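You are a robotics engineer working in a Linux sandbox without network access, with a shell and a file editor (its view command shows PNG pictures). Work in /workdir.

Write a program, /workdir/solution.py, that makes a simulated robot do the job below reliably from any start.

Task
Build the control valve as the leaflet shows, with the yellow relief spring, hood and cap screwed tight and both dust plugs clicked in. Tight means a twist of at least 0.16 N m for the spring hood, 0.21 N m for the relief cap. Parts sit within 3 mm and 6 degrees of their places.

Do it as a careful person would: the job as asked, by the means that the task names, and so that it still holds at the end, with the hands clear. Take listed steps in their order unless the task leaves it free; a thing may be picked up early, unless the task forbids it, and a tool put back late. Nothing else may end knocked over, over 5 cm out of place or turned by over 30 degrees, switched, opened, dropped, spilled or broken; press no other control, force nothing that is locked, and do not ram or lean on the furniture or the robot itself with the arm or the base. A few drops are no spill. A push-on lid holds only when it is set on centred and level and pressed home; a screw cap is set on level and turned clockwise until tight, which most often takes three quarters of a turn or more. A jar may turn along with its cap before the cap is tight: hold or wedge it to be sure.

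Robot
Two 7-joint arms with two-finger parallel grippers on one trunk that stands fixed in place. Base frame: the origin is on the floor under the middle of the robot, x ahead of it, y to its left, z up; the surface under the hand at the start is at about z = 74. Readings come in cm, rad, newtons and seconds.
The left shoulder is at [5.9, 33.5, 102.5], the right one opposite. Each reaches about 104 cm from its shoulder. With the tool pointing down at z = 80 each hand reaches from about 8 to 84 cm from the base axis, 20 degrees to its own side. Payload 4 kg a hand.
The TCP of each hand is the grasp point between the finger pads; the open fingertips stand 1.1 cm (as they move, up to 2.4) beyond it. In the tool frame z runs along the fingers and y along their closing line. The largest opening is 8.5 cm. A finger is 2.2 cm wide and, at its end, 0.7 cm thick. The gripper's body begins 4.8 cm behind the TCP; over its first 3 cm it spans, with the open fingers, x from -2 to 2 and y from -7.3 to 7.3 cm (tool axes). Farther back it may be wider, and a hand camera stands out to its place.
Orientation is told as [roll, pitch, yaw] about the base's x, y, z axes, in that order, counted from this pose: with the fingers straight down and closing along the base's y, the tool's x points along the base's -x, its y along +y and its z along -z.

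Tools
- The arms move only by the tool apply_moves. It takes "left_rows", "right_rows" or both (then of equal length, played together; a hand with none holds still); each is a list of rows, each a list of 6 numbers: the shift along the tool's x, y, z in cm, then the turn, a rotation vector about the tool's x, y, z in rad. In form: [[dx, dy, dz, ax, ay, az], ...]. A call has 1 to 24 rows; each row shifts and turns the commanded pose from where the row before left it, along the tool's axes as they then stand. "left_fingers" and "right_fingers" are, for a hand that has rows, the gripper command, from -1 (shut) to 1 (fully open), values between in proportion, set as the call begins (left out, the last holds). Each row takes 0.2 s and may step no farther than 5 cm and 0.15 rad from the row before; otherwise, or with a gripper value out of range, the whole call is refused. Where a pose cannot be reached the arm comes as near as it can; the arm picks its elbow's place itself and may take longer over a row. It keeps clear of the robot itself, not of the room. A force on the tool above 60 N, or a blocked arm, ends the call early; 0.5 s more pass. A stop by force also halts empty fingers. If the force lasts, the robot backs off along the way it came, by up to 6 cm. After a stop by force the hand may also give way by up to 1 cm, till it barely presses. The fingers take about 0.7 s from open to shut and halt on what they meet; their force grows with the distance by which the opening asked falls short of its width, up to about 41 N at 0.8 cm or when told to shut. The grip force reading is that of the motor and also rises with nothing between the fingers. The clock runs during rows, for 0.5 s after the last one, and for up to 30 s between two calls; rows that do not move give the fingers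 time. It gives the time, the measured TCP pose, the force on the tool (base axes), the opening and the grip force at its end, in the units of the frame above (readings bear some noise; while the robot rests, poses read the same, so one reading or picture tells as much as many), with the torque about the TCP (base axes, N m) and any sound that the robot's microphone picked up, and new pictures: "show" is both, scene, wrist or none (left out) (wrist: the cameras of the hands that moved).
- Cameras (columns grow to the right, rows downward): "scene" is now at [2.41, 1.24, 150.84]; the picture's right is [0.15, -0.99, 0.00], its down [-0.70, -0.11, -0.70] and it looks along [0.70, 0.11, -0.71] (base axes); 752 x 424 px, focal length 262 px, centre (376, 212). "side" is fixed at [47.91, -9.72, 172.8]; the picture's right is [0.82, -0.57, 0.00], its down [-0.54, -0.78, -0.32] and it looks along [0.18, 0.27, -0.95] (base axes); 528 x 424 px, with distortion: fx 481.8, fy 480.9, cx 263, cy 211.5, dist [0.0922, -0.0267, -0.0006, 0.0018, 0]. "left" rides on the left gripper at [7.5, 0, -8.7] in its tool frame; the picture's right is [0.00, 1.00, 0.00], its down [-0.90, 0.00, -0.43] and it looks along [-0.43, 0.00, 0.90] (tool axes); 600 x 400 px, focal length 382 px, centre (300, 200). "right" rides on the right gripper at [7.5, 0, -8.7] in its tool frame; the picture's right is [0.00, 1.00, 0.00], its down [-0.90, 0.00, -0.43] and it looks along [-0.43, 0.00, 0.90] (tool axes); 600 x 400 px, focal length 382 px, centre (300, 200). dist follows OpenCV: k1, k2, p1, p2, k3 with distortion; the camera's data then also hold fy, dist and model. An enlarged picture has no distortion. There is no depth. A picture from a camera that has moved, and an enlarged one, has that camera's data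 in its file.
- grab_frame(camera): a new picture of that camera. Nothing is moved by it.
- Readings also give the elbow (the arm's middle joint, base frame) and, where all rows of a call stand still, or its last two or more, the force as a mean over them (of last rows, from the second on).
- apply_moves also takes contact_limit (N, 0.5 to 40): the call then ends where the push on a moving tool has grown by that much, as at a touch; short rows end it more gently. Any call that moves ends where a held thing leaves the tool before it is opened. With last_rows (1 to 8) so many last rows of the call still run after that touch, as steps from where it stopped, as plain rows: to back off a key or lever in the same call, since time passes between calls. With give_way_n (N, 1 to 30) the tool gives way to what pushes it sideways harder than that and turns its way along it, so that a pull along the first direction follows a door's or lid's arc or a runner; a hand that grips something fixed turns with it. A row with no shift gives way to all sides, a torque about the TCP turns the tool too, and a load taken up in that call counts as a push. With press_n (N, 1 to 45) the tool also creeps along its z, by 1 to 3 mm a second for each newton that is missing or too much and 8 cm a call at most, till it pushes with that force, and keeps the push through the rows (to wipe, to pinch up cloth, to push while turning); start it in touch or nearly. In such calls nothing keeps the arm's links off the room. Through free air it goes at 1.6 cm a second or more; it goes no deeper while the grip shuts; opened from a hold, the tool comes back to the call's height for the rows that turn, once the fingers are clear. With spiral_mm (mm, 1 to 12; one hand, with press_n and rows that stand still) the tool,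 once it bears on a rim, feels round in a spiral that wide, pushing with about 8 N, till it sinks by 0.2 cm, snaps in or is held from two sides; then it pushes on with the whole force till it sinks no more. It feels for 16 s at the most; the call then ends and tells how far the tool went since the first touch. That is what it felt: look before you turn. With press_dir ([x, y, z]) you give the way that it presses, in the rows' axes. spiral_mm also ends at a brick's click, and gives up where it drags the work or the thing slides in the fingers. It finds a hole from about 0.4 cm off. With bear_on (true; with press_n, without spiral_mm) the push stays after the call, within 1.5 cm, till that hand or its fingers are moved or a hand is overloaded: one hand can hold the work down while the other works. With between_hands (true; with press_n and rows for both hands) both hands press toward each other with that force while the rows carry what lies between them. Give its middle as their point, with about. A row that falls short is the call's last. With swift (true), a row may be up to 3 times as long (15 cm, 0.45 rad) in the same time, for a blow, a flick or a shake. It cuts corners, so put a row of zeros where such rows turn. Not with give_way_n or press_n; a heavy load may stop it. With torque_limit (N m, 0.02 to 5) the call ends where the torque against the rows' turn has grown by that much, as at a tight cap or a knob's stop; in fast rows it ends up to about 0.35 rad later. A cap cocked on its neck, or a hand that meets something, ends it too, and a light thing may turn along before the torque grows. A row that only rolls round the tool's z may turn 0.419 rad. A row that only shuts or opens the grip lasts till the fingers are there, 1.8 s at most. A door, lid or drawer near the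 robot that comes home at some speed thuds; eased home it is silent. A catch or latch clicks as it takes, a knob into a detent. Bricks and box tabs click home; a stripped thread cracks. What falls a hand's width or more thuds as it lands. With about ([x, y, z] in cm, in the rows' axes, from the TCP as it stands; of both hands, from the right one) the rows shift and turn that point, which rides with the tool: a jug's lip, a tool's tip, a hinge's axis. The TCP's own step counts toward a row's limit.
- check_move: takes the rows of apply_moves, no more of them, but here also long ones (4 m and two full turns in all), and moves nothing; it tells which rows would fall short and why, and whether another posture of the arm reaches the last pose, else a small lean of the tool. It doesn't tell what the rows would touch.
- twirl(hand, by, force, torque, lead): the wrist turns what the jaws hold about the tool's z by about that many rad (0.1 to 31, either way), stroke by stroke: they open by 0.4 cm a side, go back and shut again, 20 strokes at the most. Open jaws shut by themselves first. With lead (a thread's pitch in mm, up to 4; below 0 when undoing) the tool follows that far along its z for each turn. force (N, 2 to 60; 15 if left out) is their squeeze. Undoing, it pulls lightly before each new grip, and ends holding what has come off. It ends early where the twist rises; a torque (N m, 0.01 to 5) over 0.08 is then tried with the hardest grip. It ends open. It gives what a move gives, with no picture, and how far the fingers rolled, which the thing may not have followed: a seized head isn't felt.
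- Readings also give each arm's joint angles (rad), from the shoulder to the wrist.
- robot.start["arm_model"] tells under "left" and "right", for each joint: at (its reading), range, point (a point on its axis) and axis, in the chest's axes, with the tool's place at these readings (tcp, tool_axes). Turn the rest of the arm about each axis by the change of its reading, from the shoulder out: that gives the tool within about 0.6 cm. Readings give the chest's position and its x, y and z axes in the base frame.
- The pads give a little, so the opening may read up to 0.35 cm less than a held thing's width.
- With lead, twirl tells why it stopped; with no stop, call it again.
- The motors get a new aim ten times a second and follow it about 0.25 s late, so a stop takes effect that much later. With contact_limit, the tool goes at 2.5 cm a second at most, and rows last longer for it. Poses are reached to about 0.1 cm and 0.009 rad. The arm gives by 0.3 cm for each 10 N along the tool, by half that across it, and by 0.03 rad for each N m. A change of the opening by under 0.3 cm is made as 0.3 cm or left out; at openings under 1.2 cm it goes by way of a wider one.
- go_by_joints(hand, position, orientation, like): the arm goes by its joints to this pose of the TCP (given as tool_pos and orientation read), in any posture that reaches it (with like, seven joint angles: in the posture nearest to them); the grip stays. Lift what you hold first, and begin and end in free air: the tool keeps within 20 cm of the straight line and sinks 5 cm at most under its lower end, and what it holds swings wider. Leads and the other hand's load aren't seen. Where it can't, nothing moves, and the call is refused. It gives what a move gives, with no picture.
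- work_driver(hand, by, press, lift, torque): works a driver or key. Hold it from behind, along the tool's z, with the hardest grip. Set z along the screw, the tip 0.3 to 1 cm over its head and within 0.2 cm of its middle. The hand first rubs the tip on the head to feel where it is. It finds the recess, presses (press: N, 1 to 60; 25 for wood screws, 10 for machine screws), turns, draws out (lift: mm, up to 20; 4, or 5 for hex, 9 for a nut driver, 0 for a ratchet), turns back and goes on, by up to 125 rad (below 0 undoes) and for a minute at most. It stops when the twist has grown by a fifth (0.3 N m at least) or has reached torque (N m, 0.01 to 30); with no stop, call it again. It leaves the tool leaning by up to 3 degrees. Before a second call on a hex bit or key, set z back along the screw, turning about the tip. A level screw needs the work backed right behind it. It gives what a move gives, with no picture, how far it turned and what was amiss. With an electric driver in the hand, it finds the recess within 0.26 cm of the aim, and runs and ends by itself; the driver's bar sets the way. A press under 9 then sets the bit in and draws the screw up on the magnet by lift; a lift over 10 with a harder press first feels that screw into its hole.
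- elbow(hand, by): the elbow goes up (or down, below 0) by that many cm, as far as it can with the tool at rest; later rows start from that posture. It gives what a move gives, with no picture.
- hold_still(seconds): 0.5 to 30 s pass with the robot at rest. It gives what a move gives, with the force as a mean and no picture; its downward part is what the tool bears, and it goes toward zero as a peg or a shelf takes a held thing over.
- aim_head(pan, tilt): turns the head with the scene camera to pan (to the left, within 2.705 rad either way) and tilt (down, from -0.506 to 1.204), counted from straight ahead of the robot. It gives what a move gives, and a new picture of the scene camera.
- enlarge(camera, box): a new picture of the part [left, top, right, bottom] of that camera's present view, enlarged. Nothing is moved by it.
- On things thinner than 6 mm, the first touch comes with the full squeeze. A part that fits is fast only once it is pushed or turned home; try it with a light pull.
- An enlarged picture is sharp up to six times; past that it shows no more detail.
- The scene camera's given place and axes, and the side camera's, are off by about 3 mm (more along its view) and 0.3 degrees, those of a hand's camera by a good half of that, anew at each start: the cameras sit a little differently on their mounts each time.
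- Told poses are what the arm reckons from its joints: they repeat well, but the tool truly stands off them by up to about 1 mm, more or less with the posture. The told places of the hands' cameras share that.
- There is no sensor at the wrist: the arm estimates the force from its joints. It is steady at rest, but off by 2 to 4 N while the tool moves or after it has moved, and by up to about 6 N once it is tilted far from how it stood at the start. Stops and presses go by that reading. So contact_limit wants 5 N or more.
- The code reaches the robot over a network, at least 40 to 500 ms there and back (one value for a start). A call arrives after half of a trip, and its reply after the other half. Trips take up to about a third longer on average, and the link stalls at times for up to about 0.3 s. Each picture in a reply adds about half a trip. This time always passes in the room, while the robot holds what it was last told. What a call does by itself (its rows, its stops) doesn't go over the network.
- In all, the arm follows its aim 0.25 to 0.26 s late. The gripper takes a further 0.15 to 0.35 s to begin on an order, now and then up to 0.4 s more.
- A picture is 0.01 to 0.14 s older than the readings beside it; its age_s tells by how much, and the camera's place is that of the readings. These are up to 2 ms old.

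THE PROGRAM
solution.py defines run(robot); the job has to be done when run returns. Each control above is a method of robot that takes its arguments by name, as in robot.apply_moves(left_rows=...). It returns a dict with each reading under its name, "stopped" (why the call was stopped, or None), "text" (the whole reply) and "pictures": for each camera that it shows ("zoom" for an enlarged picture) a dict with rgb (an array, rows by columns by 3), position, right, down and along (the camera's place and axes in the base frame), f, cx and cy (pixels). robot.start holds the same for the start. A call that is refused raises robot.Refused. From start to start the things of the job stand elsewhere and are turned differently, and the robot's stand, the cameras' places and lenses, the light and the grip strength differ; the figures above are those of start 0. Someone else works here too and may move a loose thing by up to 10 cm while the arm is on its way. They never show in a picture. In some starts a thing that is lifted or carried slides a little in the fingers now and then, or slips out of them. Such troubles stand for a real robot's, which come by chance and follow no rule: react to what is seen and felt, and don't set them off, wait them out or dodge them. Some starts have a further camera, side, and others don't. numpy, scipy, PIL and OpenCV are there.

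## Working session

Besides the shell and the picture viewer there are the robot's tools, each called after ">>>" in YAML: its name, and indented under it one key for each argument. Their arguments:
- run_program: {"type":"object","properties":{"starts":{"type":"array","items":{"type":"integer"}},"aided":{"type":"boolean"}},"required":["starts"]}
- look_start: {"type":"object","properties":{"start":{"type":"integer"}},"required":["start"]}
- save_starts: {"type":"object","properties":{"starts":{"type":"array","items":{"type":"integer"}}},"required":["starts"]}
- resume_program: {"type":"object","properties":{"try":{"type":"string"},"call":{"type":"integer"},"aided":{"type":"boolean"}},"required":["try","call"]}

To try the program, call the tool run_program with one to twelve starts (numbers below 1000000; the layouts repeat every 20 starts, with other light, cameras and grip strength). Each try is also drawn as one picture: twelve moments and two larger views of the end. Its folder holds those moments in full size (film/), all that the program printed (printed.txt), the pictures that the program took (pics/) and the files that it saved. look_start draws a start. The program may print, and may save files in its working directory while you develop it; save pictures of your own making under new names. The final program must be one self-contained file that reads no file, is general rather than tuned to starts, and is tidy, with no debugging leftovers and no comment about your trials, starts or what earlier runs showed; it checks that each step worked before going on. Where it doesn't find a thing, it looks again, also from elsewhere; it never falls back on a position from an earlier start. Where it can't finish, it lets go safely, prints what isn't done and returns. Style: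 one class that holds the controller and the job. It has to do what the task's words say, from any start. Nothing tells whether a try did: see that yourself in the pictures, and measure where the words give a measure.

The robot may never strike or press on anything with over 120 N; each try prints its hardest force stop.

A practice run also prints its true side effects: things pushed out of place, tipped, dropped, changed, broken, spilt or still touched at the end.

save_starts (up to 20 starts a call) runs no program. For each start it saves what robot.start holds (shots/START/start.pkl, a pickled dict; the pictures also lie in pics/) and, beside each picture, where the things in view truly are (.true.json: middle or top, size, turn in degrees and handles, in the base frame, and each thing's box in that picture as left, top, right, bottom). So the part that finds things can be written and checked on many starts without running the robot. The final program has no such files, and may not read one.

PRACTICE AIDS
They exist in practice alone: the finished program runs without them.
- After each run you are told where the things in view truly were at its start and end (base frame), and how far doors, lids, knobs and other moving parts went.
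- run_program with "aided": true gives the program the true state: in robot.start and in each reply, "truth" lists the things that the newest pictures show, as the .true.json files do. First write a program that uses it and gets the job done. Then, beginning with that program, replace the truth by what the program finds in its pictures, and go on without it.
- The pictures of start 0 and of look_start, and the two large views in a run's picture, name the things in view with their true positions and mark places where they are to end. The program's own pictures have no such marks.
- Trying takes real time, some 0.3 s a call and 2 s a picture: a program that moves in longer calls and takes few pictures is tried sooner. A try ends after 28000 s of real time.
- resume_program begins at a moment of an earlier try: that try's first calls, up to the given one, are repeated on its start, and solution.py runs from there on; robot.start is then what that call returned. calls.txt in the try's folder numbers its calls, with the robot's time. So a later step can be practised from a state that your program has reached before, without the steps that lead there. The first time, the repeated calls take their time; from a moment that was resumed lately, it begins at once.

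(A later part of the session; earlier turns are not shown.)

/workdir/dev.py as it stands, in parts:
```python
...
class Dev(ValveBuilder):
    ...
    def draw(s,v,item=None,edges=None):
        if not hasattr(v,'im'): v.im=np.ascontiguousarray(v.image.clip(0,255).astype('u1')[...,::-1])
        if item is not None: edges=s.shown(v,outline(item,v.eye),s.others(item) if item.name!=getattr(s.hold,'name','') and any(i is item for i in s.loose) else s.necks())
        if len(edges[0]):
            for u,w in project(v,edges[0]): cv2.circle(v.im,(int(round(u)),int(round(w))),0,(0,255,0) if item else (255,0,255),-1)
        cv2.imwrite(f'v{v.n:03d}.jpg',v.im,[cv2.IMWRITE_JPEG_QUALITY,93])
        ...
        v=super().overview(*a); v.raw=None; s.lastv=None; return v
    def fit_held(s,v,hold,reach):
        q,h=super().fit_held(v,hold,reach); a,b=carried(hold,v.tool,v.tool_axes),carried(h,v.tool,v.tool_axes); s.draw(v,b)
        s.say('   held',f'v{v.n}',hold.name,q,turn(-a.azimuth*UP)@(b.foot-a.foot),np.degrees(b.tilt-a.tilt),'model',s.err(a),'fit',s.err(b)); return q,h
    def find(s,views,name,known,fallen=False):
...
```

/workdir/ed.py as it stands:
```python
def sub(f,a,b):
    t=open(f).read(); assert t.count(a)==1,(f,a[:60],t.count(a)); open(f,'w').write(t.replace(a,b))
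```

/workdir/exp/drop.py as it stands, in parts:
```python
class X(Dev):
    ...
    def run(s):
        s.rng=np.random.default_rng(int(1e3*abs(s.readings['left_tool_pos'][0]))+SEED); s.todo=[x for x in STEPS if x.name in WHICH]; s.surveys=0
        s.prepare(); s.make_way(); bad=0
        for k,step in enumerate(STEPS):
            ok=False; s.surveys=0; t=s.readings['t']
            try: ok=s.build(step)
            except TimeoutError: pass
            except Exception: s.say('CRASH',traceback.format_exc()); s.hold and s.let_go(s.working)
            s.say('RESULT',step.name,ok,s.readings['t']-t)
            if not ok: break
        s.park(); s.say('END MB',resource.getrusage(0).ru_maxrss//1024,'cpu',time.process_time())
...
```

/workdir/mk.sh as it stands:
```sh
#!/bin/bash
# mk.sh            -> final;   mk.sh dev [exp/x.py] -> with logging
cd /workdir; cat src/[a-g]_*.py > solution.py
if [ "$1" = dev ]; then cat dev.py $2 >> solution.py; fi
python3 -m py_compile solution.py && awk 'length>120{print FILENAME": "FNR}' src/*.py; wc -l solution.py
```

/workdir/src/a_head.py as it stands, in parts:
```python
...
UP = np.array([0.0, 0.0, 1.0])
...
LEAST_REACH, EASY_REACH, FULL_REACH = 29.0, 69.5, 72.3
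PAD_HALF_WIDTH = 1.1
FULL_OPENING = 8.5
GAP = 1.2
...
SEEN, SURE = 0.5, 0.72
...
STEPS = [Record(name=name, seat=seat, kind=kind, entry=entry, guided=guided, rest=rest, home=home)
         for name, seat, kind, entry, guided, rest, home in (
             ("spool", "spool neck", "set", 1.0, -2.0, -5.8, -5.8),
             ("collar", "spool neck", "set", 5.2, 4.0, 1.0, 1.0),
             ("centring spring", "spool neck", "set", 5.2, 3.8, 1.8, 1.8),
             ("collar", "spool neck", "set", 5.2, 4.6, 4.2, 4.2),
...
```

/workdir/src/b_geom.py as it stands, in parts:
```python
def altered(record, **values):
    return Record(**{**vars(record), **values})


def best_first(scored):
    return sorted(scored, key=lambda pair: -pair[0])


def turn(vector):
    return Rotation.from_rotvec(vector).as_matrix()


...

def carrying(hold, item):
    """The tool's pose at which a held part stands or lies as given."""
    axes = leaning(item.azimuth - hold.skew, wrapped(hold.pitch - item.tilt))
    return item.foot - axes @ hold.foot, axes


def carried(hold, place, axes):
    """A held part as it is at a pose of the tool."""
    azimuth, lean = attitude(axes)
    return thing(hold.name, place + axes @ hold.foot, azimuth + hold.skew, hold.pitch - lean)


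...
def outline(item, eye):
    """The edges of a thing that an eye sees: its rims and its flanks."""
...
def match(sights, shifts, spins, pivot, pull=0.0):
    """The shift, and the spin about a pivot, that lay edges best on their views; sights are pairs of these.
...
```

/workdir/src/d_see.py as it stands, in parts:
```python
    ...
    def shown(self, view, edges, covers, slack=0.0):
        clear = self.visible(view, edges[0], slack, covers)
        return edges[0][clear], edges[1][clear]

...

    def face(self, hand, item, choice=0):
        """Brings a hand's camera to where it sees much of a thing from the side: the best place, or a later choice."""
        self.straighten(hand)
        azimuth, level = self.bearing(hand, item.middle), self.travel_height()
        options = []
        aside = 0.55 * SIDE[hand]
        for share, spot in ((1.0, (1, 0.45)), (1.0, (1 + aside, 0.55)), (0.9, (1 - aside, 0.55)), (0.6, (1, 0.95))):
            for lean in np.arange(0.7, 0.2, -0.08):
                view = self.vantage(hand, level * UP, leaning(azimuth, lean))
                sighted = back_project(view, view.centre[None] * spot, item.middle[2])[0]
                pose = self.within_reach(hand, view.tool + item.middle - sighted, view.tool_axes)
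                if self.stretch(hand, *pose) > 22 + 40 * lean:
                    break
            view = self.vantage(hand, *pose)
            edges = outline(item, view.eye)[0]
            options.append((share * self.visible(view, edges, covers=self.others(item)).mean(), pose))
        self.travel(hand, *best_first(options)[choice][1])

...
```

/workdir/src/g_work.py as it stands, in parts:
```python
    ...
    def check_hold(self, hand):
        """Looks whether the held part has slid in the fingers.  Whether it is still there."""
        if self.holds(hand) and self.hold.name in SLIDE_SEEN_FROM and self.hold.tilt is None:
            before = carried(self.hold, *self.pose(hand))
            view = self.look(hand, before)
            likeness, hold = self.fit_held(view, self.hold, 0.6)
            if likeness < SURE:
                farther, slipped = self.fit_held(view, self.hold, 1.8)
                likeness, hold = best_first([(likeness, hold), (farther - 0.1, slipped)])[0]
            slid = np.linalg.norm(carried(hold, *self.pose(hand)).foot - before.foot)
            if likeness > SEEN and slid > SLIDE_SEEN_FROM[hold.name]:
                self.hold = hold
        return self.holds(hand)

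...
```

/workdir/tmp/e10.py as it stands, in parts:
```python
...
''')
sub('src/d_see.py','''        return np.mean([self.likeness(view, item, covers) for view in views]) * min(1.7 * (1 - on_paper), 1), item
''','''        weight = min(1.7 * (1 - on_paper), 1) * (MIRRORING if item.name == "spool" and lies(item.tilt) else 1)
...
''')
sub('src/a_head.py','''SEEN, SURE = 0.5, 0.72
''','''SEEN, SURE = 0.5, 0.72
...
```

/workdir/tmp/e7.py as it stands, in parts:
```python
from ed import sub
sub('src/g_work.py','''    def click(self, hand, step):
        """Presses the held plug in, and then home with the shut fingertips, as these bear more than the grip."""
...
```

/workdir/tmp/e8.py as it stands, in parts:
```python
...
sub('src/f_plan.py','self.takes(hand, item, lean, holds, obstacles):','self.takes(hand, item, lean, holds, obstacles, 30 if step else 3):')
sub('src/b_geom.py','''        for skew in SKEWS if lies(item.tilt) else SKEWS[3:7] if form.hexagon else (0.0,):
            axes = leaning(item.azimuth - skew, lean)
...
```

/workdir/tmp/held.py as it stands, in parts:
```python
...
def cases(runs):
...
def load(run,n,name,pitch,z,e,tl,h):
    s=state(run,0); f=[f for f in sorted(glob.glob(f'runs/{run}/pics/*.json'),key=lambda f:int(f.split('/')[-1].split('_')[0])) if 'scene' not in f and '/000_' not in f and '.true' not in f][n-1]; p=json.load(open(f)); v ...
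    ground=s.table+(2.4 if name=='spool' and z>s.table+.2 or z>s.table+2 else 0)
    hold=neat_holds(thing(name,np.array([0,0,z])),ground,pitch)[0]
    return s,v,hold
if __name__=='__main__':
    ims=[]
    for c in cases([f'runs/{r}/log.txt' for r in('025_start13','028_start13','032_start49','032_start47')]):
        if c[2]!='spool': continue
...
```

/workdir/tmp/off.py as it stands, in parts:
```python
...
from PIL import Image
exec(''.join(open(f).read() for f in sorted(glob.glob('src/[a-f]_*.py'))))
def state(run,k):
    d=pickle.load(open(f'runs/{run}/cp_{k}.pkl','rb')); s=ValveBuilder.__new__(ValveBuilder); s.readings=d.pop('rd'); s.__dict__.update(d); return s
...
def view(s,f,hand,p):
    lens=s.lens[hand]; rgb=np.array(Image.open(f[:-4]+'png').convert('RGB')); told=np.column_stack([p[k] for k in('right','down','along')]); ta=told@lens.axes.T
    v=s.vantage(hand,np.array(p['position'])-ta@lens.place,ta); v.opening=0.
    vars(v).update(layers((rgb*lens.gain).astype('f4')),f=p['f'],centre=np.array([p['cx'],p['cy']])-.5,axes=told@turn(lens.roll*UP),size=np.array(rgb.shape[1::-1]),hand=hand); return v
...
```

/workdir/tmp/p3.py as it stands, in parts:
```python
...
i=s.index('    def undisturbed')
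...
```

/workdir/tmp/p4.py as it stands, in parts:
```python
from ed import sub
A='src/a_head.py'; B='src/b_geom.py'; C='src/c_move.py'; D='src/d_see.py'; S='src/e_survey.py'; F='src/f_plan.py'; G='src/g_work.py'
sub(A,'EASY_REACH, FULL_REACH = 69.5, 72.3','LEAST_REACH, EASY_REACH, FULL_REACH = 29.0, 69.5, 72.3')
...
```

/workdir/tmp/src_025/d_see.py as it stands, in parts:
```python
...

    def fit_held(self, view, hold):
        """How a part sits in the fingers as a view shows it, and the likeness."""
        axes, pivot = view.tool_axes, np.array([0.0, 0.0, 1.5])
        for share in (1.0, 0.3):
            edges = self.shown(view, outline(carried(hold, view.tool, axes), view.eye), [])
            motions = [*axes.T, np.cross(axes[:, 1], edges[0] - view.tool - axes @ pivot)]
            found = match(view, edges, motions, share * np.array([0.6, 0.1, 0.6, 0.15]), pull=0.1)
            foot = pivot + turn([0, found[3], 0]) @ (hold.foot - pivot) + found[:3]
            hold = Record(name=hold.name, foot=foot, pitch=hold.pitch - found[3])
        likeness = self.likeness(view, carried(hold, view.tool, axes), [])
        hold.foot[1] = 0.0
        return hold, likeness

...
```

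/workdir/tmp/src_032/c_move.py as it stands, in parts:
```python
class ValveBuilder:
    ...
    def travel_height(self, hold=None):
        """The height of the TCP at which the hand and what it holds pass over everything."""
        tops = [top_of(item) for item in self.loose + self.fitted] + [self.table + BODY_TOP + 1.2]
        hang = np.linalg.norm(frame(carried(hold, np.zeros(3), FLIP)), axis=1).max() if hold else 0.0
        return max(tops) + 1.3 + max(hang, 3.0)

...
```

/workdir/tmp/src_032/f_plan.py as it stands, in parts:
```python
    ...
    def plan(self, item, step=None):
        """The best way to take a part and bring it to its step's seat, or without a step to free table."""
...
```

View /workdir/tmp/m.png

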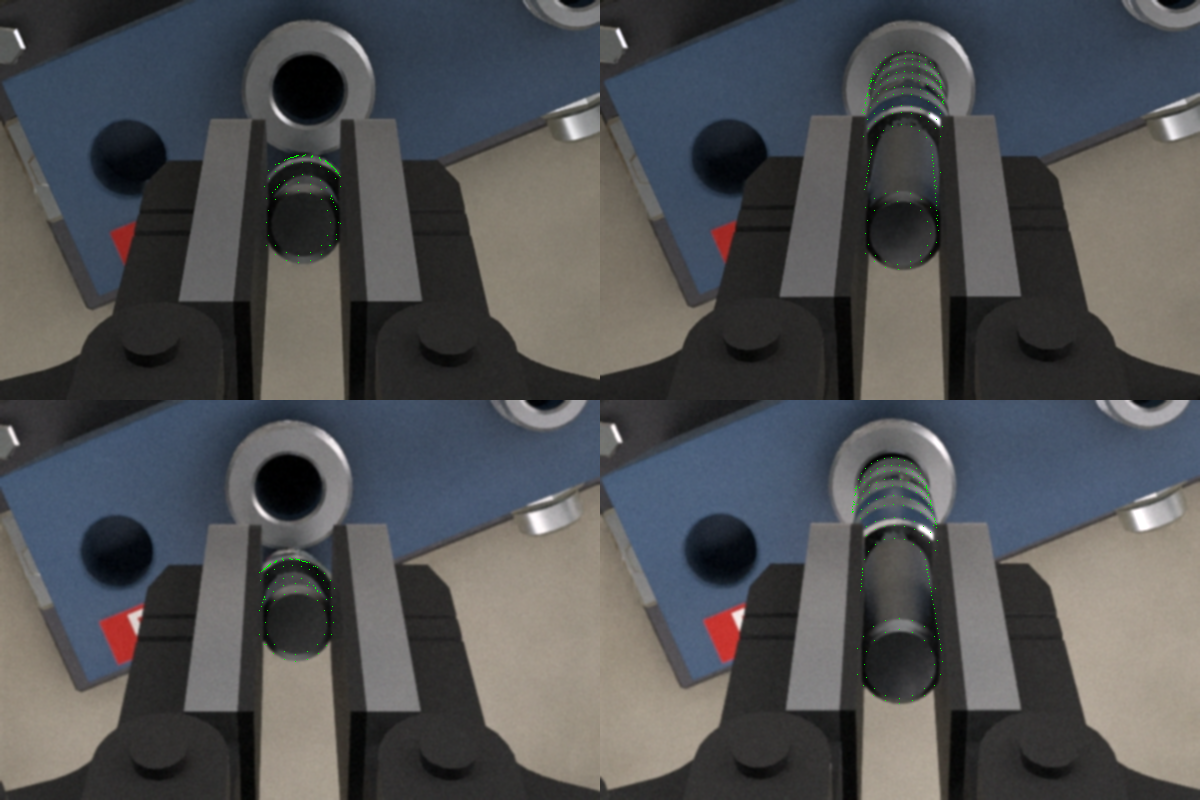

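```bash
cd /workdir && cat > tmp/costs.py <<'E'
import os; os.environ['OMP_NUM_THREADS']=os.environ['OPENBLAS_NUM_THREADS']='1'
exec(open('tmp/off.py').read())
from multiprocessing import Pool
def one(run):
    row=[]
    for k,step in enumerate(STEPS):
        if not os.path.exists(f'runs/{run}/cp_{k}.pkl'): break
        s=state(run,k); s.missed=[]; it=next((i for i in s.loose if i.name==step.name),None); p=it and s.plan(it,step); row.append(p.cost if p else np.inf)
    return row
R=[os.path.basename(r) for r in sorted(glob.glob('runs/028_*')+glob.glob('runs/032_*'))]
with Pool(2) as p: C=p.map(one,R,1)
pickle.dump(dict(zip(R,C)),open(sys.argv[1],'wb'))
E
time python3 tmp/costs.py tmp/c0.pkl
PYTHONPATH=. python3 - <<'E'
from ed import sub
sub('src/c_move.py','''        """The height of the TCP at which the hand and what it holds pass over everything."""''','''        """The height of the TCP at which the hand and what it holds, even if that slides, pass over everything."""''')
sub('src/c_move.py','return max(tops) + 1.3 + max(hang, 3.0)','return max(tops) + 1.3 + max(hang + 1.2, 3.0)')
sub('src/b_geom.py','''def carrying(hold, item):''','''def slipped(hold, shift, swing):
    """A hold in which the part has shifted, and has swung about the pads."""
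    return altered(hold, foot=PADS + turn([0, swing, 0]) @ (hold.foot - PADS) + shift, pitch=hold.pitch - swing)


def carrying(hold, item):''')
sub('src/a_head.py','PAD_HALF_WIDTH = 1.1\n','PADS, PAD_HALF_WIDTH = np.array([0.0, 0.0, 1.5]), 1.1\n')
t=open('src/d_see.py').read()
a=t.index('    def fit_held'); b=t.index('    def face')
t=t[:a]+'''    def fit_held(self, view, hold):
        """How a part sits in the fingers as a view shows it: (likeness, hold)."""
        axes = view.tool_axes
        for far in (0.6, 0.18):
            edges = self.shown(view, outline(carried(hold, view.tool, axes), view.eye), [])
            shift, spin = match([(view, edges)], (axes * [far, far / 6, far]).T, [far / 4 * axes[:, 1]],
                                view.tool + axes @ PADS, 0.1) @ axes
            hold = slipped(hold, shift, spin[1])
        return self.likeness(view, carried(hold, view.tool, axes), []), altered(hold, foot=hold.foot * [1, 0, 1])

'''+t[b:]
open('src/d_see.py','w').write(t)
sub('src/g_work.py','''            likeness, hold = self.fit_held(view, self.hold, 0.6)
            if likeness < SURE:
                farther, slipped = self.fit_held(view, self.hold, 1.8)
                likeness, hold = best_first([(likeness, hold), (farther - 0.1, slipped)])[0]
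''','''            likeness, hold = self.fit_held(view, self.hold)
            if likeness < SURE:
                fits = [self.fit_held(view, slipped(self.hold, -slide * UP @ view.tool_axes, swing))
                        for slide in (0.0, 0.8, 1.6) for swing in (-0.4, -0.2, 0.0, 0.2, 0.4)]
                likeness, hold = best_first([(likeness, hold)] + [(less - 0.1, fit) for less, fit in fits])[0]
''')
sub('dev.py','''    def fit_held(s,v,hold,reach):
        q,h=super().fit_held(v,hold,reach); a,b=carried(hold,v.tool,v.tool_axes),carried(h,v.tool,v.tool_axes); s.draw(v,b)
''','''    def fit_held(s,v,hold):
        q,h=super().fit_held(v,hold); a,b=carried(s.hold,v.tool,v.tool_axes),carried(h,v.tool,v.tool_axes)
        if q<=getattr(v,'q',-1): return q,h
        v.q=q; vars(v).pop('im',0); s.draw(v,b)
''')
E
python3 tmp/costs.py tmp/c1.pkl; python3 - <<'E'
import pickle,numpy as np
a,b=(pickle.load(open(f'/workdir/tmp/c{i}.pkl','rb')) for i in (0,1))
for r in a: print(r[-7:],' '.join(f'{x:.0f}>{y:.0f}' if abs(x-y)>.7 or x==np.inf else f'{y:.0f}' for x,y in zip(a[r],b[r])))
E
```

```text
start12 0 11 10 7 0 4 9 11 2 3 3
start13 0 11 11 7 0 4 9 11 1 3 3
start14 0 11 11 8 0 5 9 11 2 4 3
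start15 0 11 10 7 0 4 9 11 1 3 3
start16 0 11 10 7 0 7 9 11 1 3 3
start17 0 11 10 7 0 5 9 11 2 3 3
start18 0 11 10 8 0 5 9 11 2 3 3
start19 0 11 11 8 0 4 9 11 2 3 3
_start3 0 11 11 8 0 4 9 11 2 4 4
_start8 0 11 11 8 0 7 9 11 2 3 3
start40 0 11 10 7 0 5 9 11 2 3 3
start41 0 11 10 7 0 5 9 11 1 3 3
start42 0 11 11 8 0 inf>inf
start44 0 11 10 7 0 6 9 11 1 3 3
start45 0 11 10 7 0 4 9 12 2 3 3
start46 0 11 11 7 0 4 9 12 2 3 3
start47 0 11 10 7 0 4 9 12 2 3 3
start49 0 12 11 8 0 4 9 11 2 3 3
start50 0 11 10 7 0 5 9 11 2 3 3
start51 0 11 10 7 0 4 9 11 1 3 3
real	1m15.046s
user	2m23.787s
sys	0m0.190s
```

```bash
cd /workdir && cat > tmp/held2.py <<'E'
import os; os.environ['OMP_NUM_THREADS']=os.environ['OPENBLAS_NUM_THREADS']='1'
exec(open('tmp/held.py').read().split("if __name__")[0].replace("src/[a-f]","src/[a-g]"))
exec(''.join(open(f).read() for f in sorted(glob.glob('src/[a-g]_*.py'))))
from multiprocessing import Pool
def one(c):
    s,v,hold=load(*c); a=carried(hold,v.tool,v.tool_axes); s.hold=hold; s.holds=lambda h:True; s.pose=lambda h:(v.tool,v.tool_axes); s.look=lambda *a:v
    q0=s.fit_held(v,hold)[0]; s.check_hold(c[-1]); b=carried(s.hold,v.tool,v.tool_axes)
    return c,q0,c[5]-turn(-a.azimuth*UP)@(b.middle-a.middle),np.degrees(b.tilt),s.hold is not hold
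C=list(cases(sorted(glob.glob('runs/028*/log.txt')+glob.glob('runs/032*/log.txt'))+['runs/025_start13/log.txt']))
C=[c for c in C if not('plug' in c[2] and c[0]<'032')]+[('032_start47',103,'cap',.5,76.4,np.array([-.81,.01,.07]),20,'right')]
with Pool(2) as p: R=p.map(one,C,1)
print(len(R))
for c,q,e,t,ch in R:
    if q<SURE or abs(e).max()>.25: print(*c[:3],c[5],c[6],'q %.2f'%q,'->',e.round(2),round(t),ch)
E
time python3 tmp/held2.py
```

```text
80
028_start13 54 spool [ 0.06 -0.05 -1.25] 0 q 0.84 -> [-0.07 -0.05 -0.81] 0 True
028_start3 57 spool [-0.13 -0.06  0.02] 0 q 0.67 -> [-0.11 -0.06  0.45] -1 True
032_start49 69 spool [-1.24  0.02 -1.72] 12 q 0.54 -> [ 0.03  0.02 -0.18] 14 True
032_start51 60 hood [-0.28 -0.05  0.  ] 0 q 0.87 -> [-0.28 -0.05  0.  ] 0 False
025_start13 57 spool [-1.1  -0.01 -1.55] 12 q 0.59 -> [ 0.01 -0.02 -0.11] 12 True
032_start47 103 cap [-0.81  0.01  0.07] 20 q 0.23 -> [-0.81  0.01  0.07] 0 False
real	0m9.532s
user	0m16.954s
sys	0m1.233s
```

```bash
cd /workdir && sed -i "s/^SEED=.*/SEED=5; WHICH=['spool','poppet']; SPAN=(-.3,1.0); LAST=5/; s/if not ok: break/if not ok or k==LAST: break/" exp/drop.py && ./mk.sh dev exp/drop.py && cp -r src tmp/src_033 && df -h . | tail -1
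```

```text
1663 solution.py
/dev/vda        252G  8.3G   73G  11% /
```

>>> run_program:
  starts: [0,1,2,4,5,6,7,9,10,11]
  aided: true

```text
start 0: the program ran to its end; ended at 1141 s after 534 calls; force stops 0; side effects: none; picture: runs/033_start0/film.png
truly, at the start (base frame, cm): valve spool middle [74.4, 31.1, 80.0], turned -66.0 degrees; spring collar middle [68.0, 28.3, 76.8], turned -66.0 degrees; centring spring middle [72.2, 36.2, 77.6], turned -66.0 degrees; spring collar middle [65.8, 33.4, 76.8], turned -66.0 degrees; relief poppet middle [84.9, 16.8, 76.1], turned -176.0 degrees; yellow relief spring middle [73.6, -23.6, 77.9], turned -112.0 degrees; copper washer middle [71.1, -10.8, 77.3], turned -112.0 degrees; spring hood middle [69.2, 41.0, 79.3], turned -66.0 degrees; relief cap middle [69.1, -15.9, 78.2], turned -112.0 degrees; red dust plug middle [63.6, 38.5, 77.3], turned -66.0 degrees; blue dust plug middle [67.1, -21.0, 77.3], turned -112.0 degrees; relief parts board middle [72.1, -17.1, 75.9], turned -112.0 degrees; green relief spring middle [75.6, -18.5, 77.9], turned -112.0 degrees
truly, at the end (base frame, cm): valve spool middle [71.6, 34.4, 74.8], turned -31.0 degrees; spring collar middle [67.1, 36.1, 76.8], turned -44.0 degrees; centring spring middle [67.7, 45.4, 77.6], turned -43.0 degrees; spring collar middle [63.2, 40.0, 76.8], turned -43.0 degrees; relief poppet middle [84.9, 16.8, 76.1], turned -176.0 degrees; yellow relief spring middle [73.6, -23.6, 77.9], turned -112.0 degrees; copper washer middle [71.1, -10.8, 77.3], turned -112.0 degrees; spring hood middle [63.6, 45.4, 79.3], turned -43.0 degrees; relief cap middle [69.1, -15.9, 78.2], turned -112.0 degrees; red dust plug middle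 [59.2, 43.8, 77.3], turned -43.0 degrees; blue dust plug middle [67.1, -21.0, 77.3], turned -112.0 degrees; spool parts board middle [65.0, 42.7, 75.8], turned -43.0 degrees; relief parts board middle [72.1, -17.1, 75.9], turned -112.0 degrees; green relief spring middle [75.6, -18.5, 77.9], turned -112.0 degrees

start 1: the program ran to its end; ended at 974 s after 504 calls; force stops 0; side effects: none; picture: runs/033_start1/film.png
truly, at the start (base frame, cm): valve spool middle [74.5, 27.3, 80.0], turned -79.0 degrees; spring collar middle [67.6, 26.0, 76.8], turned -79.0 degrees; centring spring middle [73.5, 32.7, 77.6], turned -79.0 degrees; spring collar middle [66.6, 31.4, 76.8], turned -79.0 degrees; relief poppet middle [84.9, 3.9, 76.1], turned 92.0 degrees; yellow relief spring middle [75.8, -25.9, 77.9], turned -98.0 degrees; copper washer middle [70.4, -14.1, 77.3], turned -98.0 degrees; spring hood middle [71.7, 38.1, 79.3], turned -79.0 degrees; relief cap middle [69.6, -19.5, 78.2], turned -98.0 degrees; red dust plug middle [65.6, 36.9, 77.3], turned -79.0 degrees; blue dust plug middle [68.8, -24.9, 77.3], turned -98.0 degrees; spool parts board middle [69.8, 32.0, 75.8], turned -79.0 degrees
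truly, at the end (base frame, cm): valve spool middle [71.0, 8.2, 81.1], turned 75.0 degrees; spring collar middle [71.0, 8.2, 82.8], turned -87.0 degrees; centring spring middle [70.9, 8.2, 84.4], turned -161.0 degrees; spring collar middle [71.0, 8.2, 86.0], turned -102.0 degrees; relief poppet middle [71.0, 1.8, 82.3], turned 70.0 degrees; yellow relief spring middle [75.8, -25.9, 77.9], turned -98.0 degrees; copper washer middle [70.4, -14.1, 77.3], turned -98.0 degrees; spring hood middle [71.0, 8.2, 84.9], turned -111.0 degrees; relief cap middle [69.6, -19.5, 78.2], turned -98.0 degrees; red dust plug middle [65.6, 36.9, 77.3], turned -79.0 degrees; blue dust plug middle [68.8, -24.9, 77.3], turned -98.0 degrees; spool parts board middle [69.8, 32.0, 75.8], turned -79.0 degrees; relief parts board middle [72.8, -20.0, 75.9], turned -98.0 degrees; green relief spring middle [76.5, -20.5, 77.9], turned -98.0 degrees

start 2: the program ran to its end; ended at 1438 s after 675 calls; force stops 0; side effects: none; picture: runs/033_start2/film.png
truly, at the start (base frame, cm): valve spool middle [70.7, 25.1, 80.0], turned -55.0 degrees; spring collar middle [65.0, 21.1, 76.8], turned -55.0 degrees; centring spring middle [67.5, 29.6, 77.6], turned -55.0 degrees; spring collar middle [61.8, 25.6, 76.8], turned -55.0 degrees; relief poppet middle [77.8, 5.7, 76.1], turned 153.0 degrees; yellow relief spring middle [74.2, -32.4, 77.9], turned -77.0 degrees; copper washer middle [64.9, -23.2, 77.3], turned -77.0 degrees; spring hood middle [63.6, 33.7, 79.3], turned -55.0 degrees; relief cap middle [66.1, -28.6, 78.2], turned -77.0 degrees; red dust plug middle [58.5, 30.2, 77.3], turned -55.0 degrees; blue dust plug middle [67.4, -33.9, 77.3], turned -77.0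 degrees; spool parts board middle [64.4, 27.4, 75.8], turned -55.0 degrees; relief parts board middle [69.3, -27.9, 75.9], turned -77.0 degrees; green relief spring middle [73.0, -27.0, 77.9], turned -77.0 degrees
truly, at the end (base frame, cm): valve spool middle [71.0, 3.2, 81.1], turned -78.0 degrees; spring collar middle [71.0, 3.2, 86.0], turned -63.0 degrees; centring spring middle [71.0, 3.2, 84.4], turned -39.0 degrees; spring collar middle [71.0, 3.2, 82.8], turned -85.0 degrees; relief poppet middle [71.0, -3.2, 82.3], turned 40.0 degrees; yellow relief spring middle [74.2, -32.4, 77.9], turned -77.0 degrees; copper washer middle [64.9, -23.2, 77.3], turned -77.0 degrees; spring hood middle [71.0, 3.2, 84.9], turned -75.0 degrees; relief cap middle [66.1, -28.6, 78.2], turned -77.0 degrees; red dust plug middle [58.5, 30.2, 77.3], turned -55.0 degrees; blue dust plug middle [67.4, -33.9, 77.3], turned -77.0 degrees; spool parts board middle [64.4, 27.4, 75.8], turned -55.0 degrees; relief parts board middle [69.3, -27.9, 75.9], turned -77.0 degrees; green relief spring middle [73.0, -27.0, 77.9], turned -77.0 degrees

start 4: the program ran to its end; ended at 1535 s after 666 calls; force stops 0; side effects: none; picture: runs/033_start4/film.png
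truly, at the start (base frame, cm): valve spool middle [72.2, 26.4, 80.0], turned -61.0 degrees; spring collar middle [66.1, 22.9, 76.8], turned -61.0 degrees; centring spring middle [69.5, 31.1, 77.6], turned -61.0 degrees; spring collar middle [63.4, 27.7, 76.8], turned -61.0 degrees; relief poppet middle [53.9, -8.2, 76.1], turned 141.0 degrees; yellow relief spring middle [61.6, -25.1, 77.9], turned -103.0 degrees; copper washer middle [57.3, -12.7, 77.3], turned -103.0 degrees; spring hood middle [66.1, 35.6, 79.3], turned -61.0 degrees; relief cap middle [56.1, -18.1, 78.2], turned -103.0 degrees; red dust plug middle [60.7, 32.6, 77.3], turned -61.0 degrees; blue dust plug middle [54.8, -23.5, 77.3], turned -103.0 degrees; green relief spring middle [62.9, -19.7, 77.9], turned -103.0 degrees; relief parts board middle [59.2, -18.8, 75.9], turned -103.0 degrees; spool parts board middle [66.2, 29.3, 75.8], turned -61.0 degrees
truly, at the end (base frame, cm): valve spool middle [71.0, 8.2, 81.1], turned -123.0 degrees; spring collar middle [71.0, 8.2, 86.0], turned -68.0 degrees; centring spring middle [71.0, 8.2, 84.4], turned -29.0 degrees; spring collar middle [71.0, 8.2, 82.8], turned -83.0 degrees; relief poppet middle [71.0, 1.8, 82.3], turned 27.0 degrees; yellow relief spring middle [61.6, -25.1, 77.9], turned -103.0 degrees; copper washer middle [57.3, -12.7, 77.3], turned -103.0 degrees; spring hood middle [71.0, 8.2, 84.9], turned -82.0 degrees; relief cap middle [56.1, -18.1, 78.2], turned -103.0 degrees; red dust plug middle [60.7, 32.6, 77.3], turned -61.0 degrees; blue dust plug middle [54.8, -23.5, 77.3], turned -103.0 degrees; green relief spring middle [62.9, -19.7, 77.9], turned -103.0 degrees; relief parts board middle [59.2, -18.8, 75.9],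 turned -103.0 degrees; spool parts board middle [66.2, 29.3, 75.8], turned -61.0 degrees

start 5: the program ran to its end; ended at 1095 s after 557 calls; force stops 0; side effects: none; picture: runs/033_start5/film.png
truly, at the start (base frame, cm): valve spool middle [70.0, 29.0, 80.0], turned -86.0 degrees; spring collar middle [63.0, 28.5, 76.8], turned -86.0 degrees; centring spring middle [69.6, 34.5, 77.6], turned -86.0 degrees; spring collar middle [62.6, 34.0, 76.8], turned -86.0 degrees; relief poppet middle [60.2, 7.1, 76.1], turned -142.0 degrees; yellow relief spring middle [72.8, -28.3, 77.9], turned -71.0 degrees; copper washer middle [62.7, -20.2, 77.3], turned -71.0 degrees; spring hood middle [68.5, 40.0, 79.3], turned -86.0 degrees; relief cap middle [64.4, -25.4, 78.2], turned -71.0 degrees; red dust plug middle [62.3, 39.6, 77.3], turned -86.0 degrees; blue dust plug middle [66.2, -30.6, 77.3], turned -71.0 degrees; relief parts board middle [67.5, -24.3, 75.9], turned -71.0 degrees; green relief spring middle [71.1, -23.1, 77.9], turned -71.0 degrees
truly, at the end (base frame, cm): valve spool middle [71.0, 8.2, 81.1], turned -116.0 degrees; spring collar middle [71.0, 8.2, 82.8], turned -87.0 degrees; centring spring middle [71.0, 8.3, 84.4], turned -162.0 degrees; spring collar middle [71.0, 8.2, 86.0], turned -140.0 degrees; relief poppet middle [71.0, 1.8, 82.3], turned -18.0 degrees; yellow relief spring middle [72.8, -28.3, 77.9], turned -71.0 degrees; copper washer middle [62.7, -20.2, 77.3], turned -71.0 degrees; spring hood middle [71.0, 8.2, 84.9], turned -118.0 degrees; relief cap middle [64.4, -25.4, 78.2], turned -71.0 degrees; red dust plug middle [62.3, 39.6, 77.3], turned -87.0 degrees; blue dust plug middle [66.2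, -30.6, 77.3], turned -71.0 degrees; spool parts board middle [65.8, 34.2, 75.8], turned -86.0 degrees; relief parts board middle [67.5, -24.3, 75.9], turned -71.0 degrees; green relief spring middle [71.1, -23.1, 77.9], turned -71.0 degrees

start 6: the program ran to its end; ended at 949 s after 521 calls; force stops 0; side effects: none; picture: runs/033_start6/film.png
truly, at the start (base frame, cm): valve spool middle [70.2, 25.6, 80.0], turned -70.0 degrees; spring collar middle [63.6, 23.2, 76.8], turned -70.0 degrees; centring spring middle [68.3, 30.8, 77.6], turned -70.0 degrees; spring collar middle [61.7, 28.4, 76.8], turned -70.0 degrees; relief poppet middle [62.6, -18.0, 76.1], turned 21.0 degrees; yellow relief spring middle [77.8, -30.1, 77.9], turned -90.0 degrees; copper washer middle [70.8, -19.1, 77.3], turned -90.0 degrees; spring hood middle [65.6, 35.7, 79.3], turned -70.0 degrees; relief cap middle [70.8, -24.6, 78.2], turned -90.0 degrees; red dust plug middle [59.8, 33.6, 77.3], turned -70.0 degrees; blue dust plug middle [70.8, -30.1, 77.3], turned -90.0 degrees; relief parts board middle [74.0, -24.6, 75.9], turned -90.0 degrees; green relief spring middle [77.8, -24.6, 77.9], turned -90.0 degrees; spool parts board middle [64.7, 29.5, 75.8], turned -70.0 degrees
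truly, at the end (base frame, cm): valve spool middle [71.0, 8.2, 81.1], turned 27.0 degrees; spring collar middle [71.0, 8.2, 86.0], turned -85.0 degrees; centring spring middle [70.9, 8.2, 84.4], turned -175.0 degrees; spring collar middle [71.0, 8.2, 82.8], turned -85.0 degrees; relief poppet middle [71.0, 1.8, 82.3], turned -39.0 degrees; yellow relief spring middle [77.8, -30.1, 77.9], turned -90.0 degrees; copper washer middle [70.8, -19.1, 77.3], turned -90.0 degrees; spring hood middle [71.0, 8.2, 84.9], turned -87.0 degrees; relief cap middle [70.8, -24.6, 78.2], turned -90.0 degrees; red dust plug middle [59.8, 33.6, 77.3], turned -70.0 degrees; blue dust plug middle [70.8, -30.1, 77.3], turned -90.0 degrees; spool parts board middle [64.7, 29.5, 75.8], turned -70.0 degrees; relief parts board middle [74.0, -24.6, 75.9], turned -90.0 degrees; green relief spring middle [77.8, -24.6, 77.9], turned -90.0 degrees

start 7: the program ran to its end; ended at 1144 s after 644 calls; force stops 0; side effects: none; picture: runs/033_start7/film.png
truly, at the start (base frame, cm): valve spool middle [59.9, 17.0, 80.0], turned -110.0 degrees; spring collar middle [53.3, 19.4, 76.8], turned -110.0 degrees; centring spring middle [61.8, 22.2, 77.6], turned -110.0 degrees; spring collar middle [55.2, 24.6, 76.8], turned -110.0 degrees; relief poppet middle [58.9, -25.5, 76.1], turned 115.0 degrees; yellow relief spring middle [80.7, -24.6, 77.9], turned -89.0 degrees; copper washer middle [73.6, -13.7, 77.3], turned -89.0 degrees; spring hood middle [62.9, 27.7, 79.3], turned -110.0 degrees; relief cap middle [73.7, -19.2, 78.2], turned -89.0 degrees; red dust plug middle [57.1, 29.8, 77.3], turned -110.0 degrees; blue dust plug middle [73.7, -24.7, 77.3], turned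 -89.0 degrees; spool parts board middle [58.2, 23.5, 75.8], turned -110.0 degrees; relief parts board middle [76.9, -19.2, 75.9], turned -89.0 degrees; green relief spring middle [80.7, -19.1, 77.9], turned -89.0 degrees
truly, at the end (base frame, cm): valve spool middle [71.0, 8.2, 81.1], turned -137.0 degrees; spring collar middle [71.0, 8.2, 82.8], turned -89.0 degrees; centring spring middle [71.0, 8.1, 84.4], turned -134.0 degrees; spring collar middle [71.0, 8.2, 86.0], turned -126.0 degrees; relief poppet middle [71.0, 1.8, 82.3], turned 67.0 degrees; yellow relief spring middle [80.7, -24.6, 77.9], turned -89.0 degrees; copper washer middle [73.6, -13.7, 77.3], turned -89.0 degrees; spring hood middle [71.0, 8.2, 84.9], turned -127.0 degrees; relief cap middle [73.7, -19.2, 78.2], turned -89.0 degrees; red dust plug middle [57.1, 29.8, 77.3], turned -110.0 degrees; blue dust plug middle [73.7, -24.7, 77.3], turned -89.0 degrees; spool parts board middle [58.2, 23.5, 75.8], turned -110.0 degrees; relief parts board middle [76.9, -19.2, 75.9], turned -89.0 degrees; green relief spring middle [80.7, -19.1, 77.9], turned -89.0 degrees

start 9: the program ran to its end; ended at 1406 s after 671 calls; force stops 0; side effects: none; picture: runs/033_start9/film.png
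truly, at the start (base frame, cm): valve spool middle [72.4, 28.9, 80.0], turned -77.0 degrees; spring collar middle [65.6, 27.3, 76.8], turned -77.0 degrees; centring spring middle [71.1, 34.3, 77.6], turned -77.0 degrees; spring collar middle [64.3, 32.7, 76.8], turned -77.0 degrees; relief poppet middle [73.5, -6.3, 77.1], turned -26.0 degrees; yellow relief spring middle [78.2, -27.4, 77.9], turned -96.0 degrees; copper washer middle [72.5, -15.7, 77.3], turned -96.0 degrees; spring hood middle [69.1, 39.6, 79.3], turned -77.0 degrees; relief cap middle [71.9, -21.1, 78.2], turned -96.0 degrees; red dust plug middle [63.0, 38.2, 77.3], turned -77.0 degrees; blue dust plug middle [71.3, -26.6, 77.3], turned -96.0 degrees; spool parts board middle [67.4, 33.4, 75.8], turned -77.0 degrees; relief parts board middle [75.1, -21.5, 75.9], turned -96.0 degrees; green relief spring middle [78.8, -21.9, 77.9], turned -96.0 degrees
truly, at the end (base frame, cm): valve spool middle [71.0, 8.2, 81.1], turned 10.0 degrees; spring collar middle [71.0, 8.2, 86.0], turned -103.0 degrees; centring spring middle [70.9, 8.2, 84.4], turned -160.0 degrees; spring collar middle [71.0, 8.2, 82.8], turned -144.0 degrees; relief poppet middle [71.0, 1.8, 82.3], turned -176.0 degrees; yellow relief spring middle [78.2, -27.4, 77.9], turned -96.0 degrees; copper washer middle [72.5, -15.7, 77.3], turned -96.0 degrees; spring hood middle [71.0, 8.2, 84.9], turned -104.0 degrees; relief cap middle [71.9, -21.1, 78.2], turned -96.0 degrees; red dust plug middle [63.0, 38.2, 77.3], turned -77.0 degrees; blue dust plug middle [71.3, -26.6, 77.3], turned -96.0 degrees; spool parts board middle [67.4, 33.4, 75.8], turned -77.0 degrees; relief parts board middle [75.1, -21.5, 75.9], turned -96.0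 degrees; green relief spring middle [78.8, -21.9, 77.9], turned -96.0 degrees

start 10: the program ran to its end; ended at 1002 s after 364 calls; force stops 0; side effects: cv spool on the floor; picture: runs/033_start10/film.png
truly, at the start (base frame, cm): valve spool middle [67.5, 34.8, 80.0], turned -119.0 degrees; spring collar middle [61.4, 38.2, 76.8], turned -119.0 degrees; centring spring middle [70.1, 39.6, 77.6], turned -119.0 degrees; spring collar middle [64.0, 43.0, 76.8], turned -119.0 degrees; relief poppet middle [85.5, -12.1, 76.1], turned 69.0 degrees; yellow relief spring middle [70.1, -19.2, 77.9], turned -88.0 degrees; copper washer middle [62.7, -8.5, 77.3], turned -88.0 degrees; spring hood middle [72.2, 44.9, 79.3], turned -119.0 degrees; relief cap middle [62.9, -14.0, 78.2], turned -88.0 degrees; red dust plug middle [66.7, 47.9, 77.3], turned -119.0 degrees; blue dust plug middle [63.1, -19.5, 77.3], turned -88.0 degrees; relief parts board middle [66.1, -13.9, 75.9], turned -88.0 degrees; green relief spring middle [69.9, -13.7, 77.9], turned -88.0 degrees
truly, at the end (base frame, cm): valve spool middle [25.6, 20.3, 0.8], turned 24.0 degrees; spring collar middle [61.4, 38.2, 76.8], turned -119.0 degrees; centring spring middle [70.1, 39.6, 77.6], turned -119.0 degrees; spring collar middle [64.0, 43.0, 76.8], turned -119.0 degrees; relief poppet middle [85.5, -12.1, 76.1], turned 69.0 degrees; yellow relief spring middle [70.1, -19.2, 77.9], turned -88.0 degrees; copper washer middle [62.7, -8.5, 77.3], turned -88.0 degrees; spring hood middle [72.2, 44.9, 79.3], turned -119.0 degrees; relief cap middle [62.9, -14.0, 78.2], turned -88.0 degrees; red dust plug middle [66.7, 47.9, 77.3], turned -119.0 degrees; blue dust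 plug middle [63.1, -19.5, 77.3], turned -88.0 degrees; spool parts board middle [66.8, 41.4, 75.8], turned -119.0 degrees; relief parts board middle [66.1, -13.9, 75.9], turned -88.0 degrees; green relief spring middle [69.9, -13.7, 77.9], turned -88.0 degrees

start 11: the program ran to its end; ended at 1044 s after 562 calls; force stops 0; side effects: none; picture: runs/033_start11/film.png
truly, at the start (base frame, cm): valve spool middle [70.5, 23.8, 80.0], turned -101.0 degrees; spring collar middle [63.6, 25.1, 76.8], turned -101.0 degrees; centring spring middle [71.5, 29.3, 77.6], turned -101.0 degrees; spring collar middle [64.6, 30.5, 76.8], turned -101.0 degrees; relief poppet middle [60.0, -4.9, 76.1], turned -156.0 degrees; yellow relief spring middle [77.8, -26.3, 77.9], turned -92.0 degrees; copper washer middle [71.1, -15.1, 77.3], turned -92.0 degrees; spring hood middle [71.7, 34.9, 79.3], turned -101.0 degrees; relief cap middle [71.0, -20.5, 78.2], turned -92.0 degrees; red dust plug middle [65.7, 36.0, 77.3], turned -101.0 degrees; blue dust plug middle [70.8, -26.0, 77.3], turned -92.0 degrees; spool parts board middle [67.8, 30.0, 75.8], turned -101.0 degrees; leaflet middle [88.6, 12.2, 87.3], turned -91.0 degrees
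truly, at the end (base frame, cm): valve spool middle [71.0, 8.2, 81.1], turned 96.0 degrees; spring collar middle [71.0, 8.2, 86.0], turned -178.0 degrees; centring spring middle [70.9, 8.2, 84.4], turned -175.0 degrees; spring collar middle [71.0, 8.2, 82.8], turned -146.0 degrees; relief poppet middle [71.0, 1.8, 82.3], turned 99.0 degrees; yellow relief spring middle [77.8, -26.3, 77.9], turned -92.0 degrees; copper washer middle [71.1, -15.1, 77.3], turned -92.0 degrees; spring hood middle [71.0, 8.2, 84.9], turned -127.0 degrees; relief cap middle [71.0, -20.5, 78.2], turned -92.0 degrees; red dust plug middle [65.7, 36.0, 77.3], turned -101.0 degrees; blue dust plug middle [70.8, -26.0, 77.3], turned -92.0 degrees; spool parts board middle [67.8, 30.0, 75.8], turned -101.0 degrees; relief parts board middle [74.2, -20.6, 75.9], turned -92.0 degrees; green relief spring middle [78.0, -20.8, 77.9], turned -92.0 degrees
```

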